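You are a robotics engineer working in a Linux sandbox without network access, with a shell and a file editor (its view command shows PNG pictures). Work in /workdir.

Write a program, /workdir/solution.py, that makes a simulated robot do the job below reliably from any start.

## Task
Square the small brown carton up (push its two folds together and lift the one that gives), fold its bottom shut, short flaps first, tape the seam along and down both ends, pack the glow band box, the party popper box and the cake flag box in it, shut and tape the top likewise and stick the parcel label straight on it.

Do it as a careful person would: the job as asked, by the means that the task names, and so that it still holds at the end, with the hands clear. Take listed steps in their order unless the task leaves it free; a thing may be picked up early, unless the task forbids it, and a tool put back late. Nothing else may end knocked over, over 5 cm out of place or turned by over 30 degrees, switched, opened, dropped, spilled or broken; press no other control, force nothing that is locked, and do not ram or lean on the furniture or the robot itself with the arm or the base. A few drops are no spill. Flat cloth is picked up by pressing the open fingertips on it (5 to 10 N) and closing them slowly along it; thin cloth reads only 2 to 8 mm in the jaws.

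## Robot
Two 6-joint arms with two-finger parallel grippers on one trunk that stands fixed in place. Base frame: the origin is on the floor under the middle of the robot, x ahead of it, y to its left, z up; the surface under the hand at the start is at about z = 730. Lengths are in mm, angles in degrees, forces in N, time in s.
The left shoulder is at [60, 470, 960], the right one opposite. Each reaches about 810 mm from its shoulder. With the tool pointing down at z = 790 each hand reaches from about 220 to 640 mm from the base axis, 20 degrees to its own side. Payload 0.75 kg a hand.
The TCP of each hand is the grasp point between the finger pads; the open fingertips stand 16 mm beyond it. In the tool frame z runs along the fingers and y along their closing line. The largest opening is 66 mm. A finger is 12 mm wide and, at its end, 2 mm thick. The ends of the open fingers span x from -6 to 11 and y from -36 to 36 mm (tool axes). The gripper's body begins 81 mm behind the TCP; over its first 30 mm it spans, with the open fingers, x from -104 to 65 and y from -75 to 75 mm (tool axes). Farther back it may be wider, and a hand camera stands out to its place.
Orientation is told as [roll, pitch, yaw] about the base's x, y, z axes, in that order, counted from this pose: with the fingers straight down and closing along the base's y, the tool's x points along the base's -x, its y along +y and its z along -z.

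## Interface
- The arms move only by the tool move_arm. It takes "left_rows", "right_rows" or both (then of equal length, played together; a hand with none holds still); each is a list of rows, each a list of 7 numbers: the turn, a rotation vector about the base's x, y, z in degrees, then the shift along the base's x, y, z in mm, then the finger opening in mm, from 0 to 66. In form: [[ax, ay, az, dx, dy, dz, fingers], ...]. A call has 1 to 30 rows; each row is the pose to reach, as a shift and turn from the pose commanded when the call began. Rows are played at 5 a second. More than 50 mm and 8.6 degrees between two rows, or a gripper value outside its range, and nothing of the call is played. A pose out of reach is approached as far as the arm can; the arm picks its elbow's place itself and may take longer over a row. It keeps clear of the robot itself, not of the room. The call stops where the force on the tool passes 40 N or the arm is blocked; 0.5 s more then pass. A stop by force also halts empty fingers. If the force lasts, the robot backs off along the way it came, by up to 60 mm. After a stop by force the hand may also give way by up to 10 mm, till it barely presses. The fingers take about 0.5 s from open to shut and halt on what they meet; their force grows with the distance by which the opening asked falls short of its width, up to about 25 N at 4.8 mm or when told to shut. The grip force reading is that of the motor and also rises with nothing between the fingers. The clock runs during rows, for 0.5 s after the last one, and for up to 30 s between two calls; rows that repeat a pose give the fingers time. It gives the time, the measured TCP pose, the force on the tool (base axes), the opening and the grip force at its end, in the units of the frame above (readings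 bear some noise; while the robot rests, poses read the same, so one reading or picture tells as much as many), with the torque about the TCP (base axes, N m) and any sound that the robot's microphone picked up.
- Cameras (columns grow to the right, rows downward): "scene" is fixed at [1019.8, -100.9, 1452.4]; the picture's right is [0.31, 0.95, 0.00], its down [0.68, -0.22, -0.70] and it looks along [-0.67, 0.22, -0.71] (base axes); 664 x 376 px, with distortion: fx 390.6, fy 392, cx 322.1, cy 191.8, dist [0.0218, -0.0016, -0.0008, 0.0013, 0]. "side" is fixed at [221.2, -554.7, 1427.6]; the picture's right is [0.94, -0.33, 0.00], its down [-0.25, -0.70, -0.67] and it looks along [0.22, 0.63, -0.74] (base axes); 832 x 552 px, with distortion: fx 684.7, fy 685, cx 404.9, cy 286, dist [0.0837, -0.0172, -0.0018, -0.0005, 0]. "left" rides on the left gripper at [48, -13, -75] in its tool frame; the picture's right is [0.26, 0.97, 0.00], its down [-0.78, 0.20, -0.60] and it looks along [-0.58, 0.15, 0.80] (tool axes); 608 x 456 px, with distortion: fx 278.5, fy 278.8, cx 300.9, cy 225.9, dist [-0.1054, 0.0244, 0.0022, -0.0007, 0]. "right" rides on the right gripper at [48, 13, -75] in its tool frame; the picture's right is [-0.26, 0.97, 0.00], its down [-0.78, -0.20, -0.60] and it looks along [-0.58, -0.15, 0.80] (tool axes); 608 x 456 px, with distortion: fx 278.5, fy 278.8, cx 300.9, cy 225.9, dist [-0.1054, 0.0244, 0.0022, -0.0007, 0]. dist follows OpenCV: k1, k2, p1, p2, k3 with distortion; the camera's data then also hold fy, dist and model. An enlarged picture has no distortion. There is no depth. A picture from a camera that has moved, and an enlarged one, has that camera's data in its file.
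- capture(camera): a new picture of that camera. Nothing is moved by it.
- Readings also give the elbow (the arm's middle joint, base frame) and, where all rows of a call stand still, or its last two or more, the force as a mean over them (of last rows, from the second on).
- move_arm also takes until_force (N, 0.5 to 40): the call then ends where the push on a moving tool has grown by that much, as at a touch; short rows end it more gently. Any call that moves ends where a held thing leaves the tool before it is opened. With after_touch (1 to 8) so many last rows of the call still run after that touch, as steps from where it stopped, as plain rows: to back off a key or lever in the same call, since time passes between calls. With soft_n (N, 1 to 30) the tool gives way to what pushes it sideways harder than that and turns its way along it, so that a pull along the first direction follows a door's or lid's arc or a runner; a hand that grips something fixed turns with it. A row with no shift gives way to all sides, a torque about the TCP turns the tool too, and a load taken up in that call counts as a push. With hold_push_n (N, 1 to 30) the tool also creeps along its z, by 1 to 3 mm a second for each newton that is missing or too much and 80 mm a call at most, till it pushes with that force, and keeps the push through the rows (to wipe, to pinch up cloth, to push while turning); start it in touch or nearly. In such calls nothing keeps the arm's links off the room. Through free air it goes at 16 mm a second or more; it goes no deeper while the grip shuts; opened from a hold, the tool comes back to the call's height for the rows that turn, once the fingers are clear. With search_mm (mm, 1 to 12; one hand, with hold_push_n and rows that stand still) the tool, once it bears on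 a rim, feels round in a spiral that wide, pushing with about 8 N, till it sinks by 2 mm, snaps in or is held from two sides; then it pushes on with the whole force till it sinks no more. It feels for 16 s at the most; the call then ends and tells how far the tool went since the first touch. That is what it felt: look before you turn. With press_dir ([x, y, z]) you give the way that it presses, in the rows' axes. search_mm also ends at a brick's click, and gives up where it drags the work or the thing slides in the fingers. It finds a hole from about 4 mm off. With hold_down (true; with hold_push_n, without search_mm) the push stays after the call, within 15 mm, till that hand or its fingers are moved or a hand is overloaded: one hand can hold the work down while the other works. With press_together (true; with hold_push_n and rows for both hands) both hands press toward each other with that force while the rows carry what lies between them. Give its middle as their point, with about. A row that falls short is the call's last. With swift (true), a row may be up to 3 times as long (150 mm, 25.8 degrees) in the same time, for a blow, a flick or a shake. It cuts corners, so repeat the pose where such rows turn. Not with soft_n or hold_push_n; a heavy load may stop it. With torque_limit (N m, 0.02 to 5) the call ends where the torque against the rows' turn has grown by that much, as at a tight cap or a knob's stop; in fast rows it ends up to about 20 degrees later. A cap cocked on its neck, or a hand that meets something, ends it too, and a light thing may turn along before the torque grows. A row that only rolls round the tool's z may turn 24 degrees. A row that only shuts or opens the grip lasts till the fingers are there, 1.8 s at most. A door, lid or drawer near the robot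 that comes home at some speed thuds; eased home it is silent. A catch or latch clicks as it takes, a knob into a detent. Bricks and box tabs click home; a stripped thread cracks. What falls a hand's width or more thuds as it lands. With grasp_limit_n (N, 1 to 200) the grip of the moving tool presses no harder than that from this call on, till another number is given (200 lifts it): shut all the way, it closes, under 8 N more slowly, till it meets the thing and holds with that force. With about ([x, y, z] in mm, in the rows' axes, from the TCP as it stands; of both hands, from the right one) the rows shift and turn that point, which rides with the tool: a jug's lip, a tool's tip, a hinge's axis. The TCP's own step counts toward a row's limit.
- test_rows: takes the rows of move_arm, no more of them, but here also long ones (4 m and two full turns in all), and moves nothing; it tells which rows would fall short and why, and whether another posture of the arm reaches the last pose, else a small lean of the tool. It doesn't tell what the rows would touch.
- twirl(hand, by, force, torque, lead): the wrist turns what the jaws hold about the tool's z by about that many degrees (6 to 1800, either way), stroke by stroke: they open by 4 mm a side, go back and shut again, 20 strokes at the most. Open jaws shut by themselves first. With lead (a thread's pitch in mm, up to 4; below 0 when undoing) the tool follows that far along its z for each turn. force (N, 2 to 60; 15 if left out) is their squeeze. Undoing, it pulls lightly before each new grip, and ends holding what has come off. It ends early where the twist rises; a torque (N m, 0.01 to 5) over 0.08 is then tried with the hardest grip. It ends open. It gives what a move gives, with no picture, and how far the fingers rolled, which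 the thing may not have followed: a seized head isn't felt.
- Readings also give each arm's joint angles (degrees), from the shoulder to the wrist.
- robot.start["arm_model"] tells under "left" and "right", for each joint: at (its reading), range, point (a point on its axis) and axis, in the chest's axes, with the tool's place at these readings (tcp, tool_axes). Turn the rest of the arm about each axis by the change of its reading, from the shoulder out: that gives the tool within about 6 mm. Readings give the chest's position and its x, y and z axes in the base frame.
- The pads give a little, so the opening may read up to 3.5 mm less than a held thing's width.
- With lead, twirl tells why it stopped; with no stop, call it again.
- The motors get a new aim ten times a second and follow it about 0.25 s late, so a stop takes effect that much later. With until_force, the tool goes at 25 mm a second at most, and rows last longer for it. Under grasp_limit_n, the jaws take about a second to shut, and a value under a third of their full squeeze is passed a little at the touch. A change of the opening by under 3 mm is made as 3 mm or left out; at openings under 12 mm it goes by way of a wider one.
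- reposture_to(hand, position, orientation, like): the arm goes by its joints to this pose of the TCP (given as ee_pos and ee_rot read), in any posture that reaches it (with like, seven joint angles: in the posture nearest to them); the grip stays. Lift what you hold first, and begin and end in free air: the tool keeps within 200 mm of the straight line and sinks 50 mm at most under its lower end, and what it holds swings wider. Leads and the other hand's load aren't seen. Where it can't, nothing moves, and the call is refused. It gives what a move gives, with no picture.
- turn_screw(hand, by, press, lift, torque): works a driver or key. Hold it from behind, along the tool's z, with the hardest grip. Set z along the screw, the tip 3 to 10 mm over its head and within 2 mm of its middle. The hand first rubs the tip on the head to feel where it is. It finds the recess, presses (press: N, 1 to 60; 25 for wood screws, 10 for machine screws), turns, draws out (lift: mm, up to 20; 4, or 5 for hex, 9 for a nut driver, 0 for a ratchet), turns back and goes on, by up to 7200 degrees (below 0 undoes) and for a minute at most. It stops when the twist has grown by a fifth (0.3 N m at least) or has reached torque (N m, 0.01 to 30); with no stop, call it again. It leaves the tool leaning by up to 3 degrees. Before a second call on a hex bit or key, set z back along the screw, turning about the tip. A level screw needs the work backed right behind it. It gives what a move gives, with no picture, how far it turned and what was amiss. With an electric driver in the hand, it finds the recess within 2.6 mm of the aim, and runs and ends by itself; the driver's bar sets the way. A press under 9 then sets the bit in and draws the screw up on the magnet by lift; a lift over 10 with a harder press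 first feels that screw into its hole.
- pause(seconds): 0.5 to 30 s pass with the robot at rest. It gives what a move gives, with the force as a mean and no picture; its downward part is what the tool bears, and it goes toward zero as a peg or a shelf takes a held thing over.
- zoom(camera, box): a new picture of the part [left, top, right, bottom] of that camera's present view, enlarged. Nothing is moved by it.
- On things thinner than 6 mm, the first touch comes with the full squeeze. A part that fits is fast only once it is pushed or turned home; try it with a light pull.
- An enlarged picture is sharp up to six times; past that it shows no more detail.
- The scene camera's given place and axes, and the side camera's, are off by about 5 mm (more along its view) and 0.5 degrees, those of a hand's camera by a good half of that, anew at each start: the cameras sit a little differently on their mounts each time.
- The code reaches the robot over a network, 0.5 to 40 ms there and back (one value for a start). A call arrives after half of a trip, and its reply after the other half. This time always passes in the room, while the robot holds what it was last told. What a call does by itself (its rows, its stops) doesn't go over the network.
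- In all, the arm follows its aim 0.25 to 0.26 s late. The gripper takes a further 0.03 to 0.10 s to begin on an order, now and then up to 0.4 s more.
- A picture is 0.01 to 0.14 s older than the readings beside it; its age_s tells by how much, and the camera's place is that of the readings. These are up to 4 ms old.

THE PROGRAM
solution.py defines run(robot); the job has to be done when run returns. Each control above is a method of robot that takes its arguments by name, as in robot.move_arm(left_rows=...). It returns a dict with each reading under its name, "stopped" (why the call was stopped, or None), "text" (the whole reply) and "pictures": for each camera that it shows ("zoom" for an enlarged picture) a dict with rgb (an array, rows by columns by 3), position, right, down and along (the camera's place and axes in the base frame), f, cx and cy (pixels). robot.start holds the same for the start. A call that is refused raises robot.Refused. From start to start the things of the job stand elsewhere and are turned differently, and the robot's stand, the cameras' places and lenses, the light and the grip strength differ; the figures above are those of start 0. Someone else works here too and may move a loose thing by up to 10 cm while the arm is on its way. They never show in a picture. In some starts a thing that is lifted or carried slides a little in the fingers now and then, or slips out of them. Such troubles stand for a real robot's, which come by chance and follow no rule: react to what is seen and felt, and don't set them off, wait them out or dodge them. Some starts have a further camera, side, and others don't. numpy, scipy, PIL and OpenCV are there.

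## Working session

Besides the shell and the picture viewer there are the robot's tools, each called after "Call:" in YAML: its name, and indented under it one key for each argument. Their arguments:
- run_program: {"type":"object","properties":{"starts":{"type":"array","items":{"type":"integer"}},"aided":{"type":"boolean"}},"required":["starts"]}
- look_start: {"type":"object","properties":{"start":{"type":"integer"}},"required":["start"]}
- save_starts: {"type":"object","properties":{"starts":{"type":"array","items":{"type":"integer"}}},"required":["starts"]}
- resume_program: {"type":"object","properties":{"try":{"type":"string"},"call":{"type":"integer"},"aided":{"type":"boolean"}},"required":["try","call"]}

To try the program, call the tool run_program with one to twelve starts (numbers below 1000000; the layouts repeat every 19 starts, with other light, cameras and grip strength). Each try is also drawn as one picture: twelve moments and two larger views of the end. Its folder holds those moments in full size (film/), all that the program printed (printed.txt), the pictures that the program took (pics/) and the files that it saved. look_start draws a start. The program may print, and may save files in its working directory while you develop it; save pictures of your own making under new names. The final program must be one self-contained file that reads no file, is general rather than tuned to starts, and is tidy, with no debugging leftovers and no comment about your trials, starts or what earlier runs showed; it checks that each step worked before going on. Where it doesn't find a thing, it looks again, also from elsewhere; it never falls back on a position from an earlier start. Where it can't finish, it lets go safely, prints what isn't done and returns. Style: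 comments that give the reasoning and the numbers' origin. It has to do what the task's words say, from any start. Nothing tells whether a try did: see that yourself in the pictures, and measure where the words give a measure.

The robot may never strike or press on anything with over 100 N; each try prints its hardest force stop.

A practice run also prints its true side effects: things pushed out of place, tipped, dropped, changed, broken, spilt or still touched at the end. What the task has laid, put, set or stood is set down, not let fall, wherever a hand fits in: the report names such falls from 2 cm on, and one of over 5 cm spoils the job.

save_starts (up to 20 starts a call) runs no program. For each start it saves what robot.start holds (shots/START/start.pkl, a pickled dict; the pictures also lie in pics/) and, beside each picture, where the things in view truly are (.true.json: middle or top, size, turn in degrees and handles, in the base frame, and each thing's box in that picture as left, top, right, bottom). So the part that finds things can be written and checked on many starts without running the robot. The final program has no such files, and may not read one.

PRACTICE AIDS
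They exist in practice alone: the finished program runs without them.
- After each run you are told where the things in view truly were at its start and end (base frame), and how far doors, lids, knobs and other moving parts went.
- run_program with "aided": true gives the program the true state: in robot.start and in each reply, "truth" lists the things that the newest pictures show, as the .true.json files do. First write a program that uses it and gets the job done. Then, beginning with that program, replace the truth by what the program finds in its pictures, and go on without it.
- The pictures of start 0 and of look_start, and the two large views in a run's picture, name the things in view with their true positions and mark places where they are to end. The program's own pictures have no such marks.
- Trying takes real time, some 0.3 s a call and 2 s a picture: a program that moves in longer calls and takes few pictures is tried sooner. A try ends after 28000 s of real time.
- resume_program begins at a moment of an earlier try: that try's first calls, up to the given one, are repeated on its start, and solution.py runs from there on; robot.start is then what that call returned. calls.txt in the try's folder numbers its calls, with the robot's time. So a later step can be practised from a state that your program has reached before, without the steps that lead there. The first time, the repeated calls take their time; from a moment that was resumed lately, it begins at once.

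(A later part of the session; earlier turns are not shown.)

```bash
cd /workdir; sed -n 1,420p w/job.py
```

```text
# ---------------------------------------------------------------- looking

TOUR = [(-11, -25, 115, 22, 78, -130), (-12, -13, 135, 91, 60, -125), (-13, -9, 126, 76, 57, -33),
        (30, 10, 110, 35, 55, -45), (32, 23, 64, 12, 81, -111), (5, 5, 100, 0, 72, 0), (48, 0, 95, -12, 62, -20),
        (74, -8, 100, -33, 72, -4), (68, -15, 130, -89, 41, 41), (47, 24, 59, -10, 83, 91),
        (75, -12, 119, -42, 83, 116), (43, 39, 64, -22, 106, 98), (40, 15, 100, -5, 50, 60)]


class Watcher(Traveller):
    """Arms that look at things with their hand cameras."""

    def __init__(self, robot):
        super().__init__(robot)
        self.rig, self.things, self.carton, self.maybe = None, {}, None, []

    def picture(self, h):
        view = View(h, self.robot.capture(camera=h)['pictures'][h], {k: self.reading(k) for k in HANDS})
        return self.without_other_arm(self.rig.place(view)) if self.rig else view

    def without_other_arm(self, view):
        h = OTHER[view.name]
        q = view.readings[h] + self.offset[h]
        view.hide(arm_balls(h, q, self.width(h)))
        view.hide(np.c_[np.linspace(shoulder(h), links(h, q)[0], 9), np.full(9, 45)])
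        return view

    def calibrate(self):
        self.room['unseen'] = [Block((500, 0, TABLE + 50), np.eye(3), (1000, 2000, 100))]
        views, self.rig, STAND[:] = [], None, 0
        for q in TOUR:
            self.travel(dict.fromkeys(HANDS, vec(*q)), dict.fromkeys(HANDS, 66))
            views += [self.picture(h) for h in HANDS]
        self.rig = Rig(views[:2])
        if min(self.rig.fit(views).values()) < 300:
            raise Trouble('the hand cameras could not be calibrated')
        for h in HANDS:
            self.correct(h, self.rig.error[h][:6])
        self.travel(dict.fromkeys(HANDS, vec(30, 10, 100, 20, 55, -45)))
        self.gauge()
        views = [self.without_other_arm(view) for view in views]
        STAND[2] = -height_error(views)
        for view in views:
            view.p = view.p + STAND
        for more in itertools.chain([[]], self.survey()):
            views += more
            things = find_things(views)
            missing = [name for name in COLOURS if name not in things and name not in BOARDS]
            if not missing:
                break
        else:
            raise Trouble('not found: ' + ', '.join(missing))
        for name, thing in things.items():
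            self.note(name, thing)
        self.room['other things'] = strangers(views, things)
        del self.room['unseen']

    def note(self, name, thing):
        self.things[name] = thing
        self.room[name] = thing.blocks()
        if name == 'carton':
            self.carton = thing

    def station(self, h, target, distance, bearing, slope):
        """A pose whose camera sees the target clear of the fingers, from that bearing and that far off the
        vertical. What is out of reach is looked at from nearer to the robot."""
        for nearer in range(0, 200, 20):
            for turned in (0, 15, -15, 30, -30):
                offset = distance * (sin(slope) * heading(bearing + turned) + cos(slope) * Z) - nearer * unit(vec(1, 0, .3))
                bearing_, slope_ = atan2(offset[1], offset[0]), np.degrees(np.arccos(offset[2] / norm(offset)))
                R = lean(bearing_ + 180, slope_ - 21) if slope > 30 else \
                    turn(np.cross(Z, unit(offset)) * 57.3 - np.cross(Z, heading(bearing + turned)) * 21) @ lean(bearing + turned + 180, 0)
                stop = (target + offset - R @ self.rig.mount[h][0], R, 66)
                q = solve(h, *stop[:2])
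                if comfort(h, q) > 12 and q[4] > 15 and self.ease([{h: stop}], without=()) > 25:
                    return stop
        raise Trouble(f'the {h} hand finds no place to look from')

    def watch(self, stations):
        self.approach(stations)
        self.play([{h: (self.aim[h], 66, np.zeros(6)) for h in stations}])
        return [self.picture(h) for h in stations]

    def survey(self):
        """Pictures of the whole table, from ever new places."""
        for x, y, slope in ((400, 340, 21), (320, 200, 25), (500, 250, 35), (400, 340, 40)):
            yield self.watch({h: self.station(h, vec(x, SIDE[h] * y, TABLE), 440, 180 - SIDE[h] * 40, slope) for h in self.idle()})

    def idle(self):
        return [h for h in HANDS if self.load[h] is None]

    def see_carton(self, hands=None, steep=False, **expected):
        guess, views = self.carton.but(**expected), []
        self.note('carton', guess)
        target = vec(*guess.place, guess.c[2] + 10)
        for bearing, slope in [(20, 31)] * steep + [(25, 48), (-25, 48), (0, 35)]:
            views += self.watch({h: self.station(h, target, 420, 90 * SIDE[h] + bearing, slope) for h in hands or self.idle()})
            carton = fit_carton(views, guess) if len(views) > 1 else None
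            if carton:
                break
        carton = carton or best_of('carton', views, filter(None, (fit_carton(views, other) for other in self.maybe)))
        if not carton:
            raise Trouble('the carton is not to be seen as it should be')
        self.note('carton', carton)
        self.maybe = []
        return views

    def see(self, name, h, bearing):
        guess, boards = self.things[name], [self.things[board] for board in BOARDS if board in self.things]
        views = []
        for distance, turned, slope in ((300, 0, 21), (380, 40, 30), (380, -40, 30)):
            views += self.watch({h: self.station(h, guess.centre, distance, bearing + turned, slope)})
            thing = fit_thing(name, views, guess, boards)
            if thing:
                self.note(name, thing)
                return thing
        for more in self.survey() if len(self.idle()) == 2 and not self.push[OTHER[h]].any() else ():
            views += more
            thing = search(views, name, ON_TABLE, boards)
            if thing:
                self.note(name, thing)
                break
        raise Trouble(f'the {name} is not where it was')

    def still_there(self, name, *hands):
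        return stays(name, [self.picture(h) for h in hands], self.things[name])

    def arrive(self, stop, flipped=(), name='carton'):
        before = self.things[name]
        self.approach(stop, flipped)
        if not self.still_there(name, *(HANDS if name == 'carton' else stop)):
            if name == 'carton':
                self.see_carton()
            else:
                self.see(name, *stop, 90)
            if norm(self.things[name].centre - before.centre) > 8:
                raise Trouble(f'someone has moved the {name}')
            self.approach(stop, flipped)


# ---------------------------------------------------------------- the job

# Where the carton stands for folding, taping and packing: both hands reach all round it there.
SPOT = vec(350, 0, 0)


def drag_stop(carton, height):
    """Open fingertips of both hands over the flat carton, which is 9 and 13 mm high there."""
    c = vec(*carton.place, TABLE + height)
    return {'left': (*tip(c + 135 * carton.u + 9 * Z, lean(carton.az + 180, 0)), 50),
            'right': (*tip(c - 115 * carton.u + 13 * Z, lean(carton.az, 0)), 50)}


class Squaring:
    """The hands' poses while the carton is pushed open from its present shear and slides to the right."""

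    CORNER = (-5, 0, 16)

    def __init__(self, carton, slide):
        self.carton, self.slide, self.felt = carton, slide, {h: np.zeros(3) for h in HANDS}

    def fold(self, shear):
        """The left fold, which stays on the table."""
        carton = self.carton
        gone = np.diff(np.interp([carton.shear, shear], [15, 75], [0, self.slide]))[0]
        return vec(*carton.place, TABLE) + (110 + 75 * cos(carton.shear) - gone) * carton.u

    def notch(self, shear):
        return self.fold(shear) - (220 + 150 * cos(shear)) * self.carton.u + 150 * sin(shear) * Z

    def left(self, shear, gap=-2., up=1., force=0., down=0.):
        u, tilt = self.carton.u, np.interp(shear, [45, 100], [20, 60])
        place = self.fold(shear) + (gap + 3.5 * sin(shear)) * u + (12 * sin(tilt) + up) * Z + self.felt['left']
        push = -force * cos(min(shear, 45)) * u - down * Z
        return {'left': (*tip(place, lean(self.carton.az + 180, tilt), self.CORNER), 50, push)}

    def right(self, shear, gap=-2., up=1., force=0., slant=None):
        u, slant = self.carton.u, min(shear, 45) if slant is None else slant
        place = self.notch(shear) - gap * u + up * Z + self.felt['right']
        return {'right': (*tip(place, lean(self.carton.az, 22), self.CORNER), 50, force * (cos(slant) * u - sin(slant) * Z))}

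    def top(self, shear, force=0., up=0.):
        """The left fingertips flat on the upper wall."""
        place = self.notch(shear) + 180 * self.carton.u + (5 + up + self.felt['left'][2]) * Z
        return {'left': (*tip(place, lean(self.carton.az + 180, 10), (2, 0, 16)), 50, -force * Z)}

    def both(self, shear, gap=-2., up=1., force=0.):
        return {**self.left(shear, gap, up, force), **self.right(shear, gap, up, force)}

    def result(self):
        return self.carton.but(place=self.fold(90) - 110 * self.carton.u, shear=90.)


def clamp_stop(c, az, rolled, hold, gap, force=0., up=0.):
    """Flat fingertips against both ends of the carton, which has been rolled away from the robot by that angle."""
    M, stop = Rz(az - 90) @ Ry(rolled), {}
    for h, s in SIDE.items():
        place = c + M @ vec(hold[0], s * (113.7 + gap), hold[1]) + up * Z
        stop[h] = (*tip(place, M @ Ry(-45) @ lean(-90 * s, 80), (-4, 0, 16)), 50, -s * force * heading(az))
    return stop


def flap_hand(h, az, tilt, folded, far=False):
    """A hand that leans in over an end of the carton, turned with a long flap: the way out across that flap,
    the tool's axes, and the side of the finger that is outside."""
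    out = heading(az - 90) * (1 if far else -1)
    R = turn(np.cross(out, Z) * folded) @ lean(az + 90 + 90 * SIDE[h], tilt)
    return out, R, np.sign(R[:, 1] @ out)


def hold_stop(carton, up=0., force=0., tilt=20.):
    """The left hand's open fingertips on both long flaps, one on each side of the seam."""
    return {'left': (*tip(carton.c + 80 * carton.u + (52 + up) * Z, lean(carton.az + 180, tilt), (7, 0, 16)), 66, -force * Z)}


def gun_grasp(gun, raised=0.):
    """The upright tool on the gun's handle, which has been raised by that angle about the gun's nose."""
    nose = gun.centre + gun.R @ vec(150, -18, -29)
    return nose + gun.R @ Ry(raised) @ vec(-206, 0, 24), gun.R @ DOWN @ Rz(180)


def reachable_gun(gun):
    """The gun, turned about its grip by as little as keeps the last joint off its stop during the lift.
    Jaws that close askew by that much turn the gun with them."""
    for twist in (0, 3, -3, 6, -6, 9, -9, 12, -12):
        grip = gun_grasp(gun)[0]
        turned = Gun(grip + Rz(twist) @ (gun.centre - grip), Rz(twist) @ gun.R)
        way = [solve('right', *gun_grasp(turned, raised)) for raised in (0, 40, 70)]
        if min(margin(q) for q in way) > 5.5 and way[0][5] * way[-1][5] > 0:
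            return turned
    raise Trouble('the tape gun is out of reach')


def gun_stop(held, roller, az, slope, force=(0, 0, 0)):
    """The tool pose that puts the gun's roller at a place, bound for az, with the handle raised by slope."""
    ahead = heading(az)
    x, y = -cos(slope) * ahead - sin(slope) * Z, cos(slope) * Z - sin(slope) * ahead
    R = np.column_stack([x, y, np.cross(x, y)]) @ held.R.T
    p = roller - R @ held.at(Gun.ROLLER)
    return {'right': (p, R, 0, wrench(vec(*force), roller - p) + wrench(3.5 * Z, R @ held.at(Gun.WEIGHT)))}


def label_stop(edge, az, grasp, along=0., up=0., opening=34, pitch=25., back=0.):
    """The left fingertips by the label's free edge; the label runs toward az. grasp holds the hand's heading
    from that direction and its roll. The pads pitch about the label's cross axis only, as its edge can't twist."""
    R = turn(heading(az + 90) * pitch) @ lean(az + grasp[0], 90, grasp[1])
    return {'left': (*tip(edge + along * heading(az) + up * Z - back * heading(az + grasp[0]), R), opening)}


def dab_stop(place, up, force=0.):
    return {'right': (*tip(place + up * Z, lean(90, 20), (7, 0, 16)), 0, -force * Z)}


class Packer(Watcher):
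    PEEL = ((15, 6), (15, 16), (12, 35), (5, 60), (-10, 90), (-20, 120))
    LAY = ((27, 90), (27, 60), (27, 45), (22, 35), (17, 22), (15, 10), (14, 4))
    # For each box: the hand, its place in the carton (along u and v), the tool's tilt toward the robot and
    # toward the hand's own side, and how far its middle lies ahead of the TCP.
    PACKING = {'glow band box': ('right', 0, 44, 20, 10, 0), 'party popper box': ('left', 53, -23, -10, 4, -28),
               'cake flag box': ('left', -60, -23, -10, 20, 30)}

    def __init__(self, robot):
        super().__init__(robot)
        self.gun_home = self.held_gun = self.pinch = None
        self.gun_astray, self.put_back, self.again = False, {}, 0

    def steps(self):
        return [('looking round', self.calibrate), ('squaring the carton', self.square),
                ('standing it bottom up', self.stand_up),
                ('folding the short bottom flaps', self.fold_short), ('shutting the bottom', self.shut),
                ('taping the bottom', self.tape_half), ('turning it round', self.turn_round),
                ('taping the rest of the bottom', self.tape_half), ('turning it over', self.turn_over),
                ('spreading the top flaps', self.spread),
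                *((f'packing the {name}', lambda name=name: self.pack(name)) for name in BOXES),
                ('folding the short top flaps', self.fold_short), ('shutting the top', self.shut),
                ('taping the top', self.tape_half), ('turning it round', self.turn_round),
                ('taping the rest of the top', self.tape_half),
                ('taking the label', self.take_label), ('sticking it on', self.stick_label)]

    def attempt(self, name, step):
        for self.again in range(4):
            try:
                if self.again:
                    self.let_go(keep=self.pinch is not None)
                    if self.carton:
                        self.see_carton()
                step()
                return True
            except Exception as trouble:
                print(f'Trouble with {name}: {trouble}')
        return False

    def let_go(self, keep=False):
        for h in HANDS[::-1]:
            (p, R), empty = self.goal(h), self.load[h] is None
            eased = {h: (p, R, min(66, self.width(h) + 12) if empty else None, 0 * Z)}
            for back in (60, 30, 0) * int(p[2] < TABLE + 300):
                with contextlib.suppress(Trouble):
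                    self.move([eased] * 3 + [{h: (p - back * R[:, 2] + up * Z,)} for up in (10, 70)], step=12,
                              **{'grasp_limit_n': 200} if empty else {})
                    break
            if self.load[h] is not None and not keep:
                self.put_back[h]()

    # ------------------------------------------------------------ squaring

    def squaring_room(self, plan):
        carton, done = plan.carton, plan.result()
        way = [plan.both(carton.shear, 7)] + [plan.both(a) for a in (20, 45, 60, 75, 90) if a > carton.shear]
        way += [plan.left(90, 12, 8), plan.left(90, 20, 40), plan.top(135)]
        rim = moved(np.array(lattice((-127, 0, 127), (-185, -90, 90, 185), [0], 0), float), vec(*carton.place, TABLE + 4), Rz(carton.az - 90))
        rim = np.vstack([rim, rim + vec(0, 0, 60, 0)])
        sheet = gaps(rim, self.blocks('table', 'carton')).min() if carton.shear < 15 else 99
        return min(self.ease(way), sheet, self.ease([clamp_stop(done.c, done.az, 0, (-12, 35), 15)], HANDS) + 4)

    def best_squaring(self, cartons):
        def merit(plan):
            far = norm(plan.carton.place - self.carton.place) + abs(plan.carton.az - self.carton.az)
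            askew = norm(plan.result().place - (370, -10)) + 3 * abs(plan.carton.az - 88) + plan.slide
            return min(self.squaring_room(plan), 20) - far / 100 - askew / 25
        return max((Squaring(carton, slide) for carton in cartons for slide in (100, 120, 140)), key=merit)

    def drag(self, goal):
        start = self.carton
        between = [start.but(place=start.place + k * (goal.place - start.place), az=start.az + k * (goal.az - start.az))
                   for k in (.25, .5, .75, 1)]
        self.approach(drag_stop(start, 40))
        if not self.still_there('carton', *HANDS):
            return self.see_carton()
        self.move([drag_stop(start, 12), drag_stop(start, -6)], step=10)
        pressed = {h: self.error(h) for h in HANDS}
        self.move([drag_stop(carton, -6) for carton in between], step=10)
        behind = {h: (self.error(h) - pressed[h]) * (X + Y) for h in HANDS}
        self.move([{h: (self.goal(h)[0] - behind[h],) for h in HANDS}, drag_stop(goal, 4), drag_stop(goal, 50)], step=12)
        self.see_carton(place=goal.place, az=goal.az)

    def square(self):
        self.see_carton()
        for height in (3.1, 2.2, 3.8, 1.4):
            if self.carton.shear < 15:
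                goal = self.best_squaring(self.carton.but(place=(x, y), az=az) for x in range(324, 461, 32)
                                          for y in range(-20, 61, 20) for az in range(60, 121, 12))
                for size in (1, .5):
                    near = itertools.product((0, -16 * size, 16 * size), (0, -10 * size, 10 * size), (0, -6 * size, 6 * size))
                    goal = self.best_squaring(goal.carton.but(place=goal.carton.place + (x, y), az=goal.carton.az + az)
                                              for x, y, az in near)
                for _ in range(3):
                    if self.squaring_room(self.best_squaring([self.carton])) > min(12, self.squaring_room(goal) - 3):
                        break
                    self.drag(goal.carton)
            self.push_open(self.best_squaring([self.carton]), height)
            if self.carton.shear > 78:
                return
        raise Trouble('the carton does not stay open')

    def pinch_folds(self, plan, height):
        u = plan.carton.u
        self.move([plan.both(2, 7, 14), {**plan.left(2, 7, -3.5), **plan.right(2, 7, -4.2)}], step=8)
        plan.felt = {h: (self.error(h)[2] - 3.5) * Z + (9 + self.error('left') @ u) * u for h in HANDS}
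        asked = height - 1.5
        for _ in range(5):
            self.move([{**plan.left(2, up=-1, down=4), **plan.right(2, gap, asked)} for gap in (10, -5)], step=3)
            plan.felt['right'] += (3 + self.error('right') @ u) * u
            self.move([{**plan.left(2, -2, -1, 9, 6), **plan.right(2, -2, asked, 15)}], step=3)
            miss = asked + self.error('right')[2] - height
            if abs(miss) < 1.2:
                break
            asked -= np.clip(.7 * miss, -1.5, 1.5)
        self.move([{**plan.left(a, -2, -1, force, 6), **plan.right(a, -2, asked, 20)} for a, force in ((4, 12), (10, 14))], step=4)

    def push_open(self, plan, height):
        start, u = plan.carton.shear, plan.carton.u
        if self.squaring_room(plan) < -3:
            raise Trouble('there is no room to square the carton')
        self.approach(plan.both(start, 7, 40))
        if not self.still_there('carton', *HANDS):
            return self.see_carton()
        if start < 15:
            self.pinch_folds(plan, height)
        else:
            self.move([plan.both(start, 12, 4), plan.both(start, 7), plan.both(start, force=3), plan.both(start, force=8)], step=4)
        at = max(start, 10)
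        for angles in ((15, 20), (25, 30, 35, 40, 45), (50, 55, 60, 65, 70), (75, 80, 85, 90)):
            if at < 50 and (self.error('right') - self.error('left')) @ u > 7:
                self.move([plan.both(at, 4, 10), plan.both(at, 7, 60)], step=15)
                return self.see_carton()
            way = [plan.both(a, force=np.interp(a, [15, 45, 75], [20, 12, 8])) for a in angles if a > at]
            if way:
                self.move(way, step=4 if angles[0] < 20 else 8)
                at = angles[-1]
        self.move([plan.right(95, 0, force=10, slant=60), plan.right(104, 2, force=19, slant=88)], step=8)
        self.move([plan.left(90, 12, 8), plan.left(90, 54, 175), plan.top(104, up=20)], step=20)
        self.move([plan.top(104, 8), {**plan.top(112, 14), **plan.right(112, 2, force=6, slant=90)},
                   {**plan.top(116, 14), **plan.right(112, 10, 20)}], step=5)
        self.move([{**plan.top(125, 12), **plan.right(100, 30, 50)}] + [plan.top(135, 10)] * 8, step=6)
        self.move([plan.top(a, force) for a, force in ((130, 7), (120, 6), (110, 5), (100, 3), (92, 1))] + [plan.top(88, up=60)], step=8)
        self.see_carton(place=plan.result().place, shear=88.)

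    # ------------------------------------------------------------ turning the carton

    def roll(self, goal, hold, height):
        """Lift the carton between flat fingertips and roll it a quarter turn away from the robot."""
        start = self.carton

        def at(k, z, gap=0., force=16. + 2 * self.again, up=0.):
            place = start.place + k * (goal.place - start.place)
            return clamp_stop(vec(*place, z), start.az + k * (goal.az - start.az), 90 * k, hold, gap - slack, force, up)

        low, end, slack = start.c[2], goal.c[2], 0.
        self.arrive(at(0, low, 25, 0, 60), flipped=HANDS)
        self.maybe = [start, goal]
        self.move([at(0, low, 15, 0)])
        self.settle(*HANDS)
        for _ in range(3):
            self.move([at(0, low)], step=4)
            slack += np.clip((self.error('right') - self.error('left')) @ start.u / 2, -1, 2.5)
        self.move([at(k, height) for k in np.linspace(0, 1, 15)] + [at(1, end + 15)], step=20)
        self.move([at(1, end - 1), at(1, end - 1, 0, 0), at(1, end, 7 + slack, 0), at(1, end, 15, 0, 15)], step=4)
        self.move([at(1, end, 30, 0, 45), at(1, end, 45, 0, 110)])
```

```bash
cd /workdir; sed -n 420,700p w/job.py
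```

```text
        self.move([at(1, end, 30, 0, 45), at(1, end, 45, 0, 110)])
        self.see_turned(goal)

    def see_turned(self, goal):
        self.carton = goal
        self.see_carton()
        if self.carton.lying != goal.lying:
            raise Trouble('the carton has not turned')

    def stand_up(self):
        if self.carton.lying:
            if self.carton.shear < 70:
                self.square()
            self.roll(Carton(SPOT - 15 * X, 81.), (-12, 35), 915)

    def turn_over(self):
        if not self.carton.lower:
            self.roll(Carton((470, 10), 90., lying=True, lower=90.), (-48, 12), 895)
        if self.carton.lying:
            self.set_upright()

    def set_upright(self):
        start, goal = self.carton, Carton(SPOT + 10 * X, 85., lower=90.)

        def at(k, opening, lift=0., back=0., up=0.):
            M = Rz(start.az + k * (goal.az - start.az) - 90) @ Ry(90 * k)
            c = vec(*(start.place + k * (goal.place - start.place)), TABLE + lift + 78.5 * cos(90 * k) + 52 * sin(90 * k))
            R = M @ lean(0, 59)
            return {h: (c + M @ vec(-110, s * 111.7, 20) - back * R[:, 2] + up * Z, R, opening) for h, s in SIDE.items()}

        self.arrive(at(0, 40, back=55, up=30))
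        self.maybe = [start, goal]
        self.move([at(0, 40, back=50), at(0, 40)], step=12)
        self.settle(*HANDS)
        self.move([at(0, 0), at(0, 0), at(0, 0)], grasp_limit_n=200)
        self.move([at(k, 0, 18) for k in np.linspace(0, 1, 13)], step=15)
        self.move([at(1, 0, -1)], step=5)
        self.move([at(1, 40, -1)] * 3 + [at(1, 40, up=50)], step=15)
        self.see_turned(goal)

    def shove(self, place, by):
        """Slide and turn the shut carton between the pads of two fingers. Both hands reach it only
        while the line between them lies within 45 degrees of the robot's y."""
        def at(c, line, out, force=0., up=0.):
            stop = {}
            for h, s in SIDE.items():
                side, pad = s * heading(line), (1, s * 33, 16)
                R = tool(-sin(33) * side - cos(33) * Z, heading(line))
                stop[h] = (*tip(c + out * side + (32 + up) * Z, R, pad), 66, wrench(-force * side, R @ pad))
            return stop

        for _ in range(6):
            start = self.carton
            quarters = int(np.ceil(((42 if by >= 0 else 48) - start.az) / 90))
            line, half = start.az + 90 * quarters, (113.5, 78.5)[quarters % 2]
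            part, end = np.clip(by, min(0, 45 - line), max(0, 135 - line)), vec(*place[:2], start.c[2])
            self.arrive(at(start.c, line, half + 15, 0, 40))
            self.maybe = [start.but(az=start.az + k * part) for k in (0, .5, 1)]
            self.move([at(start.c, line, half + 12)], step=20)
            self.move([at(start.c, line, half, 7)], step=6)
            self.move([at(start.c + k * (end - start.c), line + k * part, half, 7) for k in np.linspace(0, 1, 10)], step=20, twist=5)
            self.move([at(end, line + part, half), at(end, line + part, half + 10), at(end, line + part, half + 8, 0, 40)], step=12)
            self.see_carton(place=end, az=start.az + part)
            by -= self.carton.az - start.az
            if abs(by) < 5 and norm(self.carton.place - place[:2]) < 20:
                self.note('carton', self.carton.but(az=self.carton.az % 180))
                return
        raise Trouble('the carton does not turn')

    def turn_round(self):
        self.shove(SPOT, 264 - self.carton.az)

    # ------------------------------------------------------------ flaps

    def fold_short(self):
        carton, u = self.carton, self.carton.u
        deepest = 130 if carton.lower else 135

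        def at(angle, reach, tilt, out=0., up=0.):
            stop = {}
            for h, s in SIDE.items():
                place = carton.c + s * u * (111.7 + out - reach * sin(angle) + 1.75 * cos(angle)) \
                    + Z * (46.2 + up + reach * cos(angle) + 1.75 * sin(angle))
                stop[h] = (*tip(place, tool(-s * sin(tilt) * u - cos(tilt) * Z, u), (0, -s * 35, 16)), 66)
            return stop

        self.arrive(at(0, 55, 15, 25, 50))
        self.move([at(0, 55, 15, 15)])
        self.settle(*HANDS)
        self.move([at(a, np.interp(a, [0, 60], [55, 38]), np.interp(a, [60, 135], [15, 22]))
                   for a in [*range(0, 121, 15), deepest]] + [at(deepest, 38, 22)] * 5, step=8)
        self.move([at(a, 38, 20) for a in (120, 100, 80, 60)] + [at(30, 70, 15, 20, 60)], step=15)
        self.see_carton(upper=(62, carton.upper[1], 62, carton.upper[3]))
        if min(self.carton.upper[::2]) < 45:
            raise Trouble('a short flap has not stayed down')

    def shut(self):
        def edge(h, inward, up=0., out=0., force=0., folded=0., flap_force=0., over=None):
            across, R, outer = flap_hand(h, carton.az, 56, folded)
            normal, hinge = across * cos(folded) + Z * sin(folded), carton.c + 50.3 * Z + 76.7 * across
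            place = hinge + SIDE[h] * (110 + out) * carton.u + (up - 1) * Z - inward * across
            opening = 66 if over is None else min(66, (hinge - place) @ normal - 10.25 - over)
            contact = vec(15.2, -outer * (opening / 2 + 12), -17)
            push = wrench(-force * Z, R @ contact) + wrench(-flap_force * normal, R @ vec(0, outer * opening / 2, 0))
            return {h: (*tip(place, R, contact), opening, push)}

        def both(*where, **how):
            return {**edge('left', *where, **how), **edge('right', *where, **how)}

        def withdraw(h):
            (p, R), opening = self.goal(h), self.grip[h]
            self.move([{h: (p + 5 * Z, R, opening + 12, 0 * Z)}, {h: (p + 8 * Z - 65 * R[:, 2], R, opening + 16)}], step=10)
            self.shift(h, 60 * Z)

        def near(angle, force=0., up=0.):
            across, R, _ = flap_hand('right', carton.az, 22, (angle - 90) * .6)
            normal = across * cos(angle) + Z * sin(angle)
            place = carton.c - 35 * carton.u + across * (76.7 - 52 * sin(angle)) + Z * (50.3 + 52 * cos(angle) + up)
            return {'right': (*tip(place + 1.75 * normal, R, (7, 0, 16)), 0, -force * unit(normal + Z))}

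        def far(angle, force=0., out=0., up=0.):
            across, R, outer = flap_hand('left', carton.az, 35, 0, far=True)
            normal, reach = across * cos(angle) + Z * sin(angle), np.interp(angle, [0, 90], [55, 43])
            place = carton.c + 80 * carton.u + across * (76.7 - reach * sin(angle)) + Z * (50.3 + reach * cos(angle) + up)
            return {'left': (*tip(place + (1.75 + out) * normal, R, (7, outer * 33, 16)), 66, -force * normal)}

        carton = self.carton
        upright = carton.upper[3] < 45
        if upright:
            self.arrive(both(54, 46, 50))
            self.move([both(54, 46, 3), both(74, 44)], step=15)
            self.settle(*HANDS)
            self.move([both(74, 10, force=3), both(74, 0, force=7), both(74, 0, force=13)], step=6)
            self.move([both(74, force=13, folded=a, flap_force=np.interp(a, [0, 40], [1, 3]), over=np.interp(a, [0, 40, 62], [0, 5, 10]))
                       for a in (10, 20, 30, 40, 50, 56, 62)], step=6, twist=4)
            withdraw('right')
            self.see_carton(['right'], upper=(88, carton.upper[1], 86, 60))
            carton = self.carton
            if carton.upper[3] < 40:
                raise Trouble('the near flap has not come down')
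        self.approach(near(55, up=50))
        self.move([near(55, up=10)], step=25)
        self.move([near(60, 3), near(72, 7)], step=5)
        if upright:
            withdraw('left')
        self.move([near(80, 10), near(90, 20)], step=5)
        self.note('carton', carton.but(upper=(90, carton.upper[1], 90, 90)))
        self.approach(far(-10, 0, 20, 50))
        self.move([far(-10, 0, 15)], step=25)
        self.move([far(a, np.interp(a, [0, 40, 90], [1, 6, 14])) for a in range(0, 91, 10)], step=6)
        self.move([hold_stop(carton, 0, 20, 35), near(90), near(90, up=20)], step=8)
        self.shift('right', 70 * Z - 70 * carton.u)
        self.move([hold_stop(carton, 0, 20)])
        self.see_carton(['right'], upper=(90, 90, 90, 90))
        if min(self.carton.upper[1::2]) < 75:
            raise Trouble('the long flaps are not shut')

    # ------------------------------------------------------------ tape

    def wind(self, tool_down_to):
        """Turn the wrist with the gun hanging under the upright tool, where its weight keeps it on its stop."""
        q = solve('right', vec(370, -400, 1030), DOWN)
        for roll in (self.aim['right'][5], tool_down_to):
            self.travel({'right': np.r_[q[:5], roll]})

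    def take_gun(self):
        h = 'right'
        for _ in range(3):
            seen = self.see('tape gun', h, self.things['tape gun'].yaw)
            gun = reachable_gun(seen)
            p, R = gun_grasp(gun)
            self.approach({h: (p + 70 * Z, R, 66)})
            if not self.still_there('tape gun', h):
                continue
            if not self.gun_astray and (self.gun_home is None or norm(seen.centre - self.gun_home.centre) > 35):
                self.gun_home = seen
            self.gun_astray, self.put_back[h] = True, self.put_gun
            self.move([{h: (p + 35 * Z, R, 50)}, {h: (p,)}], step=12)
            self.settle(h)
            self.move([{h: (p, R, 0)}] * 5, grasp_limit_n=14)
            if 17 < self.width(h) < 29:
                self.held_gun = HeldGun.hanging(HeldGun.STOP)
                self.load[h], self.room['tape gun'] = self.held_gun.balls(), []
                try:
                    self.move([{h: (gun_grasp(gun, a)[0] + 10 * Z,)} for a in (10, 20, 30, 40, 55)], step=12)
                    self.move([{h: ()}] * 3 + [{h: (gun_grasp(gun, 70)[0] + 10 * Z,)}], step=12, grasp_limit_n=200)
                    self.shift(h, 50 * Z - 40 * unit((p - shoulder(h)) * (X + Y)))
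                    if self.width(h) > 17:
                        return
                except Dropped:
                    pass
                self.load[h] = None
                self.note('tape gun', gun)
            self.move([{h: (None, None, 50)}] * 3)
            self.shift(h, 70 * Z)
        raise Trouble('the tape gun can not be picked up')

    def put_gun(self):
        h, home, gun = 'right', self.gun_home, reachable_gun(self.gun_home)
        p, R = gun_grasp(gun, 55)
        for tries_left in (2, 1, 0):
            self.wind(solve(h, p, R)[5])
            self.approach({h: (p + 60 * Z, R, 0)})
            self.move([{h: (p + 25 * Z,)}] + [{h: (gun_grasp(gun, a)[0],)} for a in range(50, -1, -10)], step=11)
            self.settle(h)
            self.move([{h: (None, None, 50)}] * 3)
            self.load[h] = None
            self.shift(h, 90 * Z)
            self.note('tape gun', gun)
            seen = self.see('tape gun', h, gun.yaw)
            if norm(seen.centre - home.centre) < 30 and abs(wrap(seen.yaw - home.yaw)) < 20:
                self.gun_astray = False
                return
            if tries_left:
                self.take_gun()
        raise Trouble('the tape gun is not back in its place')

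    def tape_half(self):
        if norm(self.carton.place - SPOT[:2]) > 40 or abs(self.carton.az - 84) > 10:
            self.let_go()
            self.see_carton()
            self.shove(SPOT, 84 - self.carton.az)
        carton = self.carton
        if not self.push['left'].any():
            self.arrive(hold_stop(carton, 65))
            self.move([hold_stop(carton, 12), hold_stop(carton, 0, 5), hold_stop(carton, 0, 20)], step=6)
            self.note('carton', carton.but(upper=(90, 90, 90, 90)))
        self.take_gun()
        for _ in range(3):
            if not self.aim_gun() or self.strip():
                break
        self.put_gun()
        self.go('left', self.goal('left')[0] + 3 * Z, push=0 * Z, step=6)
        self.shift('left', 70 * Z)
        tape = tape_along(self.see_carton(), self.carton)
        if tape[8:12].all():
            self.note('carton', self.carton.but(upper=(90, 90, 90, 90), taped=True))
        if not tape[7:14].all():
            raise Trouble('the tape has not stuck all the way')

    def gun_at(self, along, up, slope, force=0 * Z, az=None, aside=0.):
        """The roller's axis so far along the seam and over the carton's upper face, bound for the right end."""
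        carton = self.carton
        roller = carton.c + along * carton.u + aside * carton.v + (52.5 + up) * Z
        return gun_stop(self.held_gun, roller, (az or carton.az) + 180, slope, force)

    def aim_gun(self):
        h, ready = 'right', self.gun_at(-90, 50, 15)
        if self.aim[h][5] < 60:
            self.wind(solve(h, *ready[h][:2])[5])
        self.approach(ready)
        self.move([ready])
        seen = fit_held_gun([self.picture(k) for k in HANDS], self.pose(h))
        if seen and seen.hang > 42:
            self.held_gun = HeldGun.hanging(seen.hang, 0, *(seen.centre @ seen.R)[::2])
        return seen and seen.hang > 42

    def strip(self):
        h, at, u = 'right', self.gun_at, self.carton.u
        square = min(self.carton.az + self.carton.shear - 90, 95)
        self.move([at(15, 40, 15)], step=25)
        self.settle(h)
        self.heard = []
        self.move([at(15, 12, 15), at(15, -10, 15, -7 * Z)], step=4)
        self.move([at(-104, -10, 15, -7 * Z)], step=6)
        on_top = self.heard.count('rip') > 2 and 'snap' not in self.heard
        self.move([at(-112, 2, 15, -6 * Z), at(-138.5, 5, 12)], step=4, twist=3)
        wall = -125.5
        for aside in (-3, -17, 11):
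            self.move([at(wall - 13, -11, 5, 0 * u, square, aside)], step=4, twist=3)
            self.heard = []
            for _ in range(4):
                self.move([{**at(wall, -11, 5, 9 * u, square, aside), 'left': (None, None, None, -20 * Z - 4 * u)}], step=3)
                p, R = self.pose(h)
                off = (p + R @ self.held_gun.at(Gun.ROLLER) - self.carton.c) @ u - wall
                wall += min(off, 4)
                if abs(off) < 1.5:
                    break
            self.move([at(wall, -56, 5, 9 * u, square, aside)], step=4)
            on_wall = self.heard.count('rip') > 1
            self.move([{**at(wall - 10, -56, 5, 0 * u, square, aside), 'left': (None, None, None, -20 * Z)}], step=8)
```

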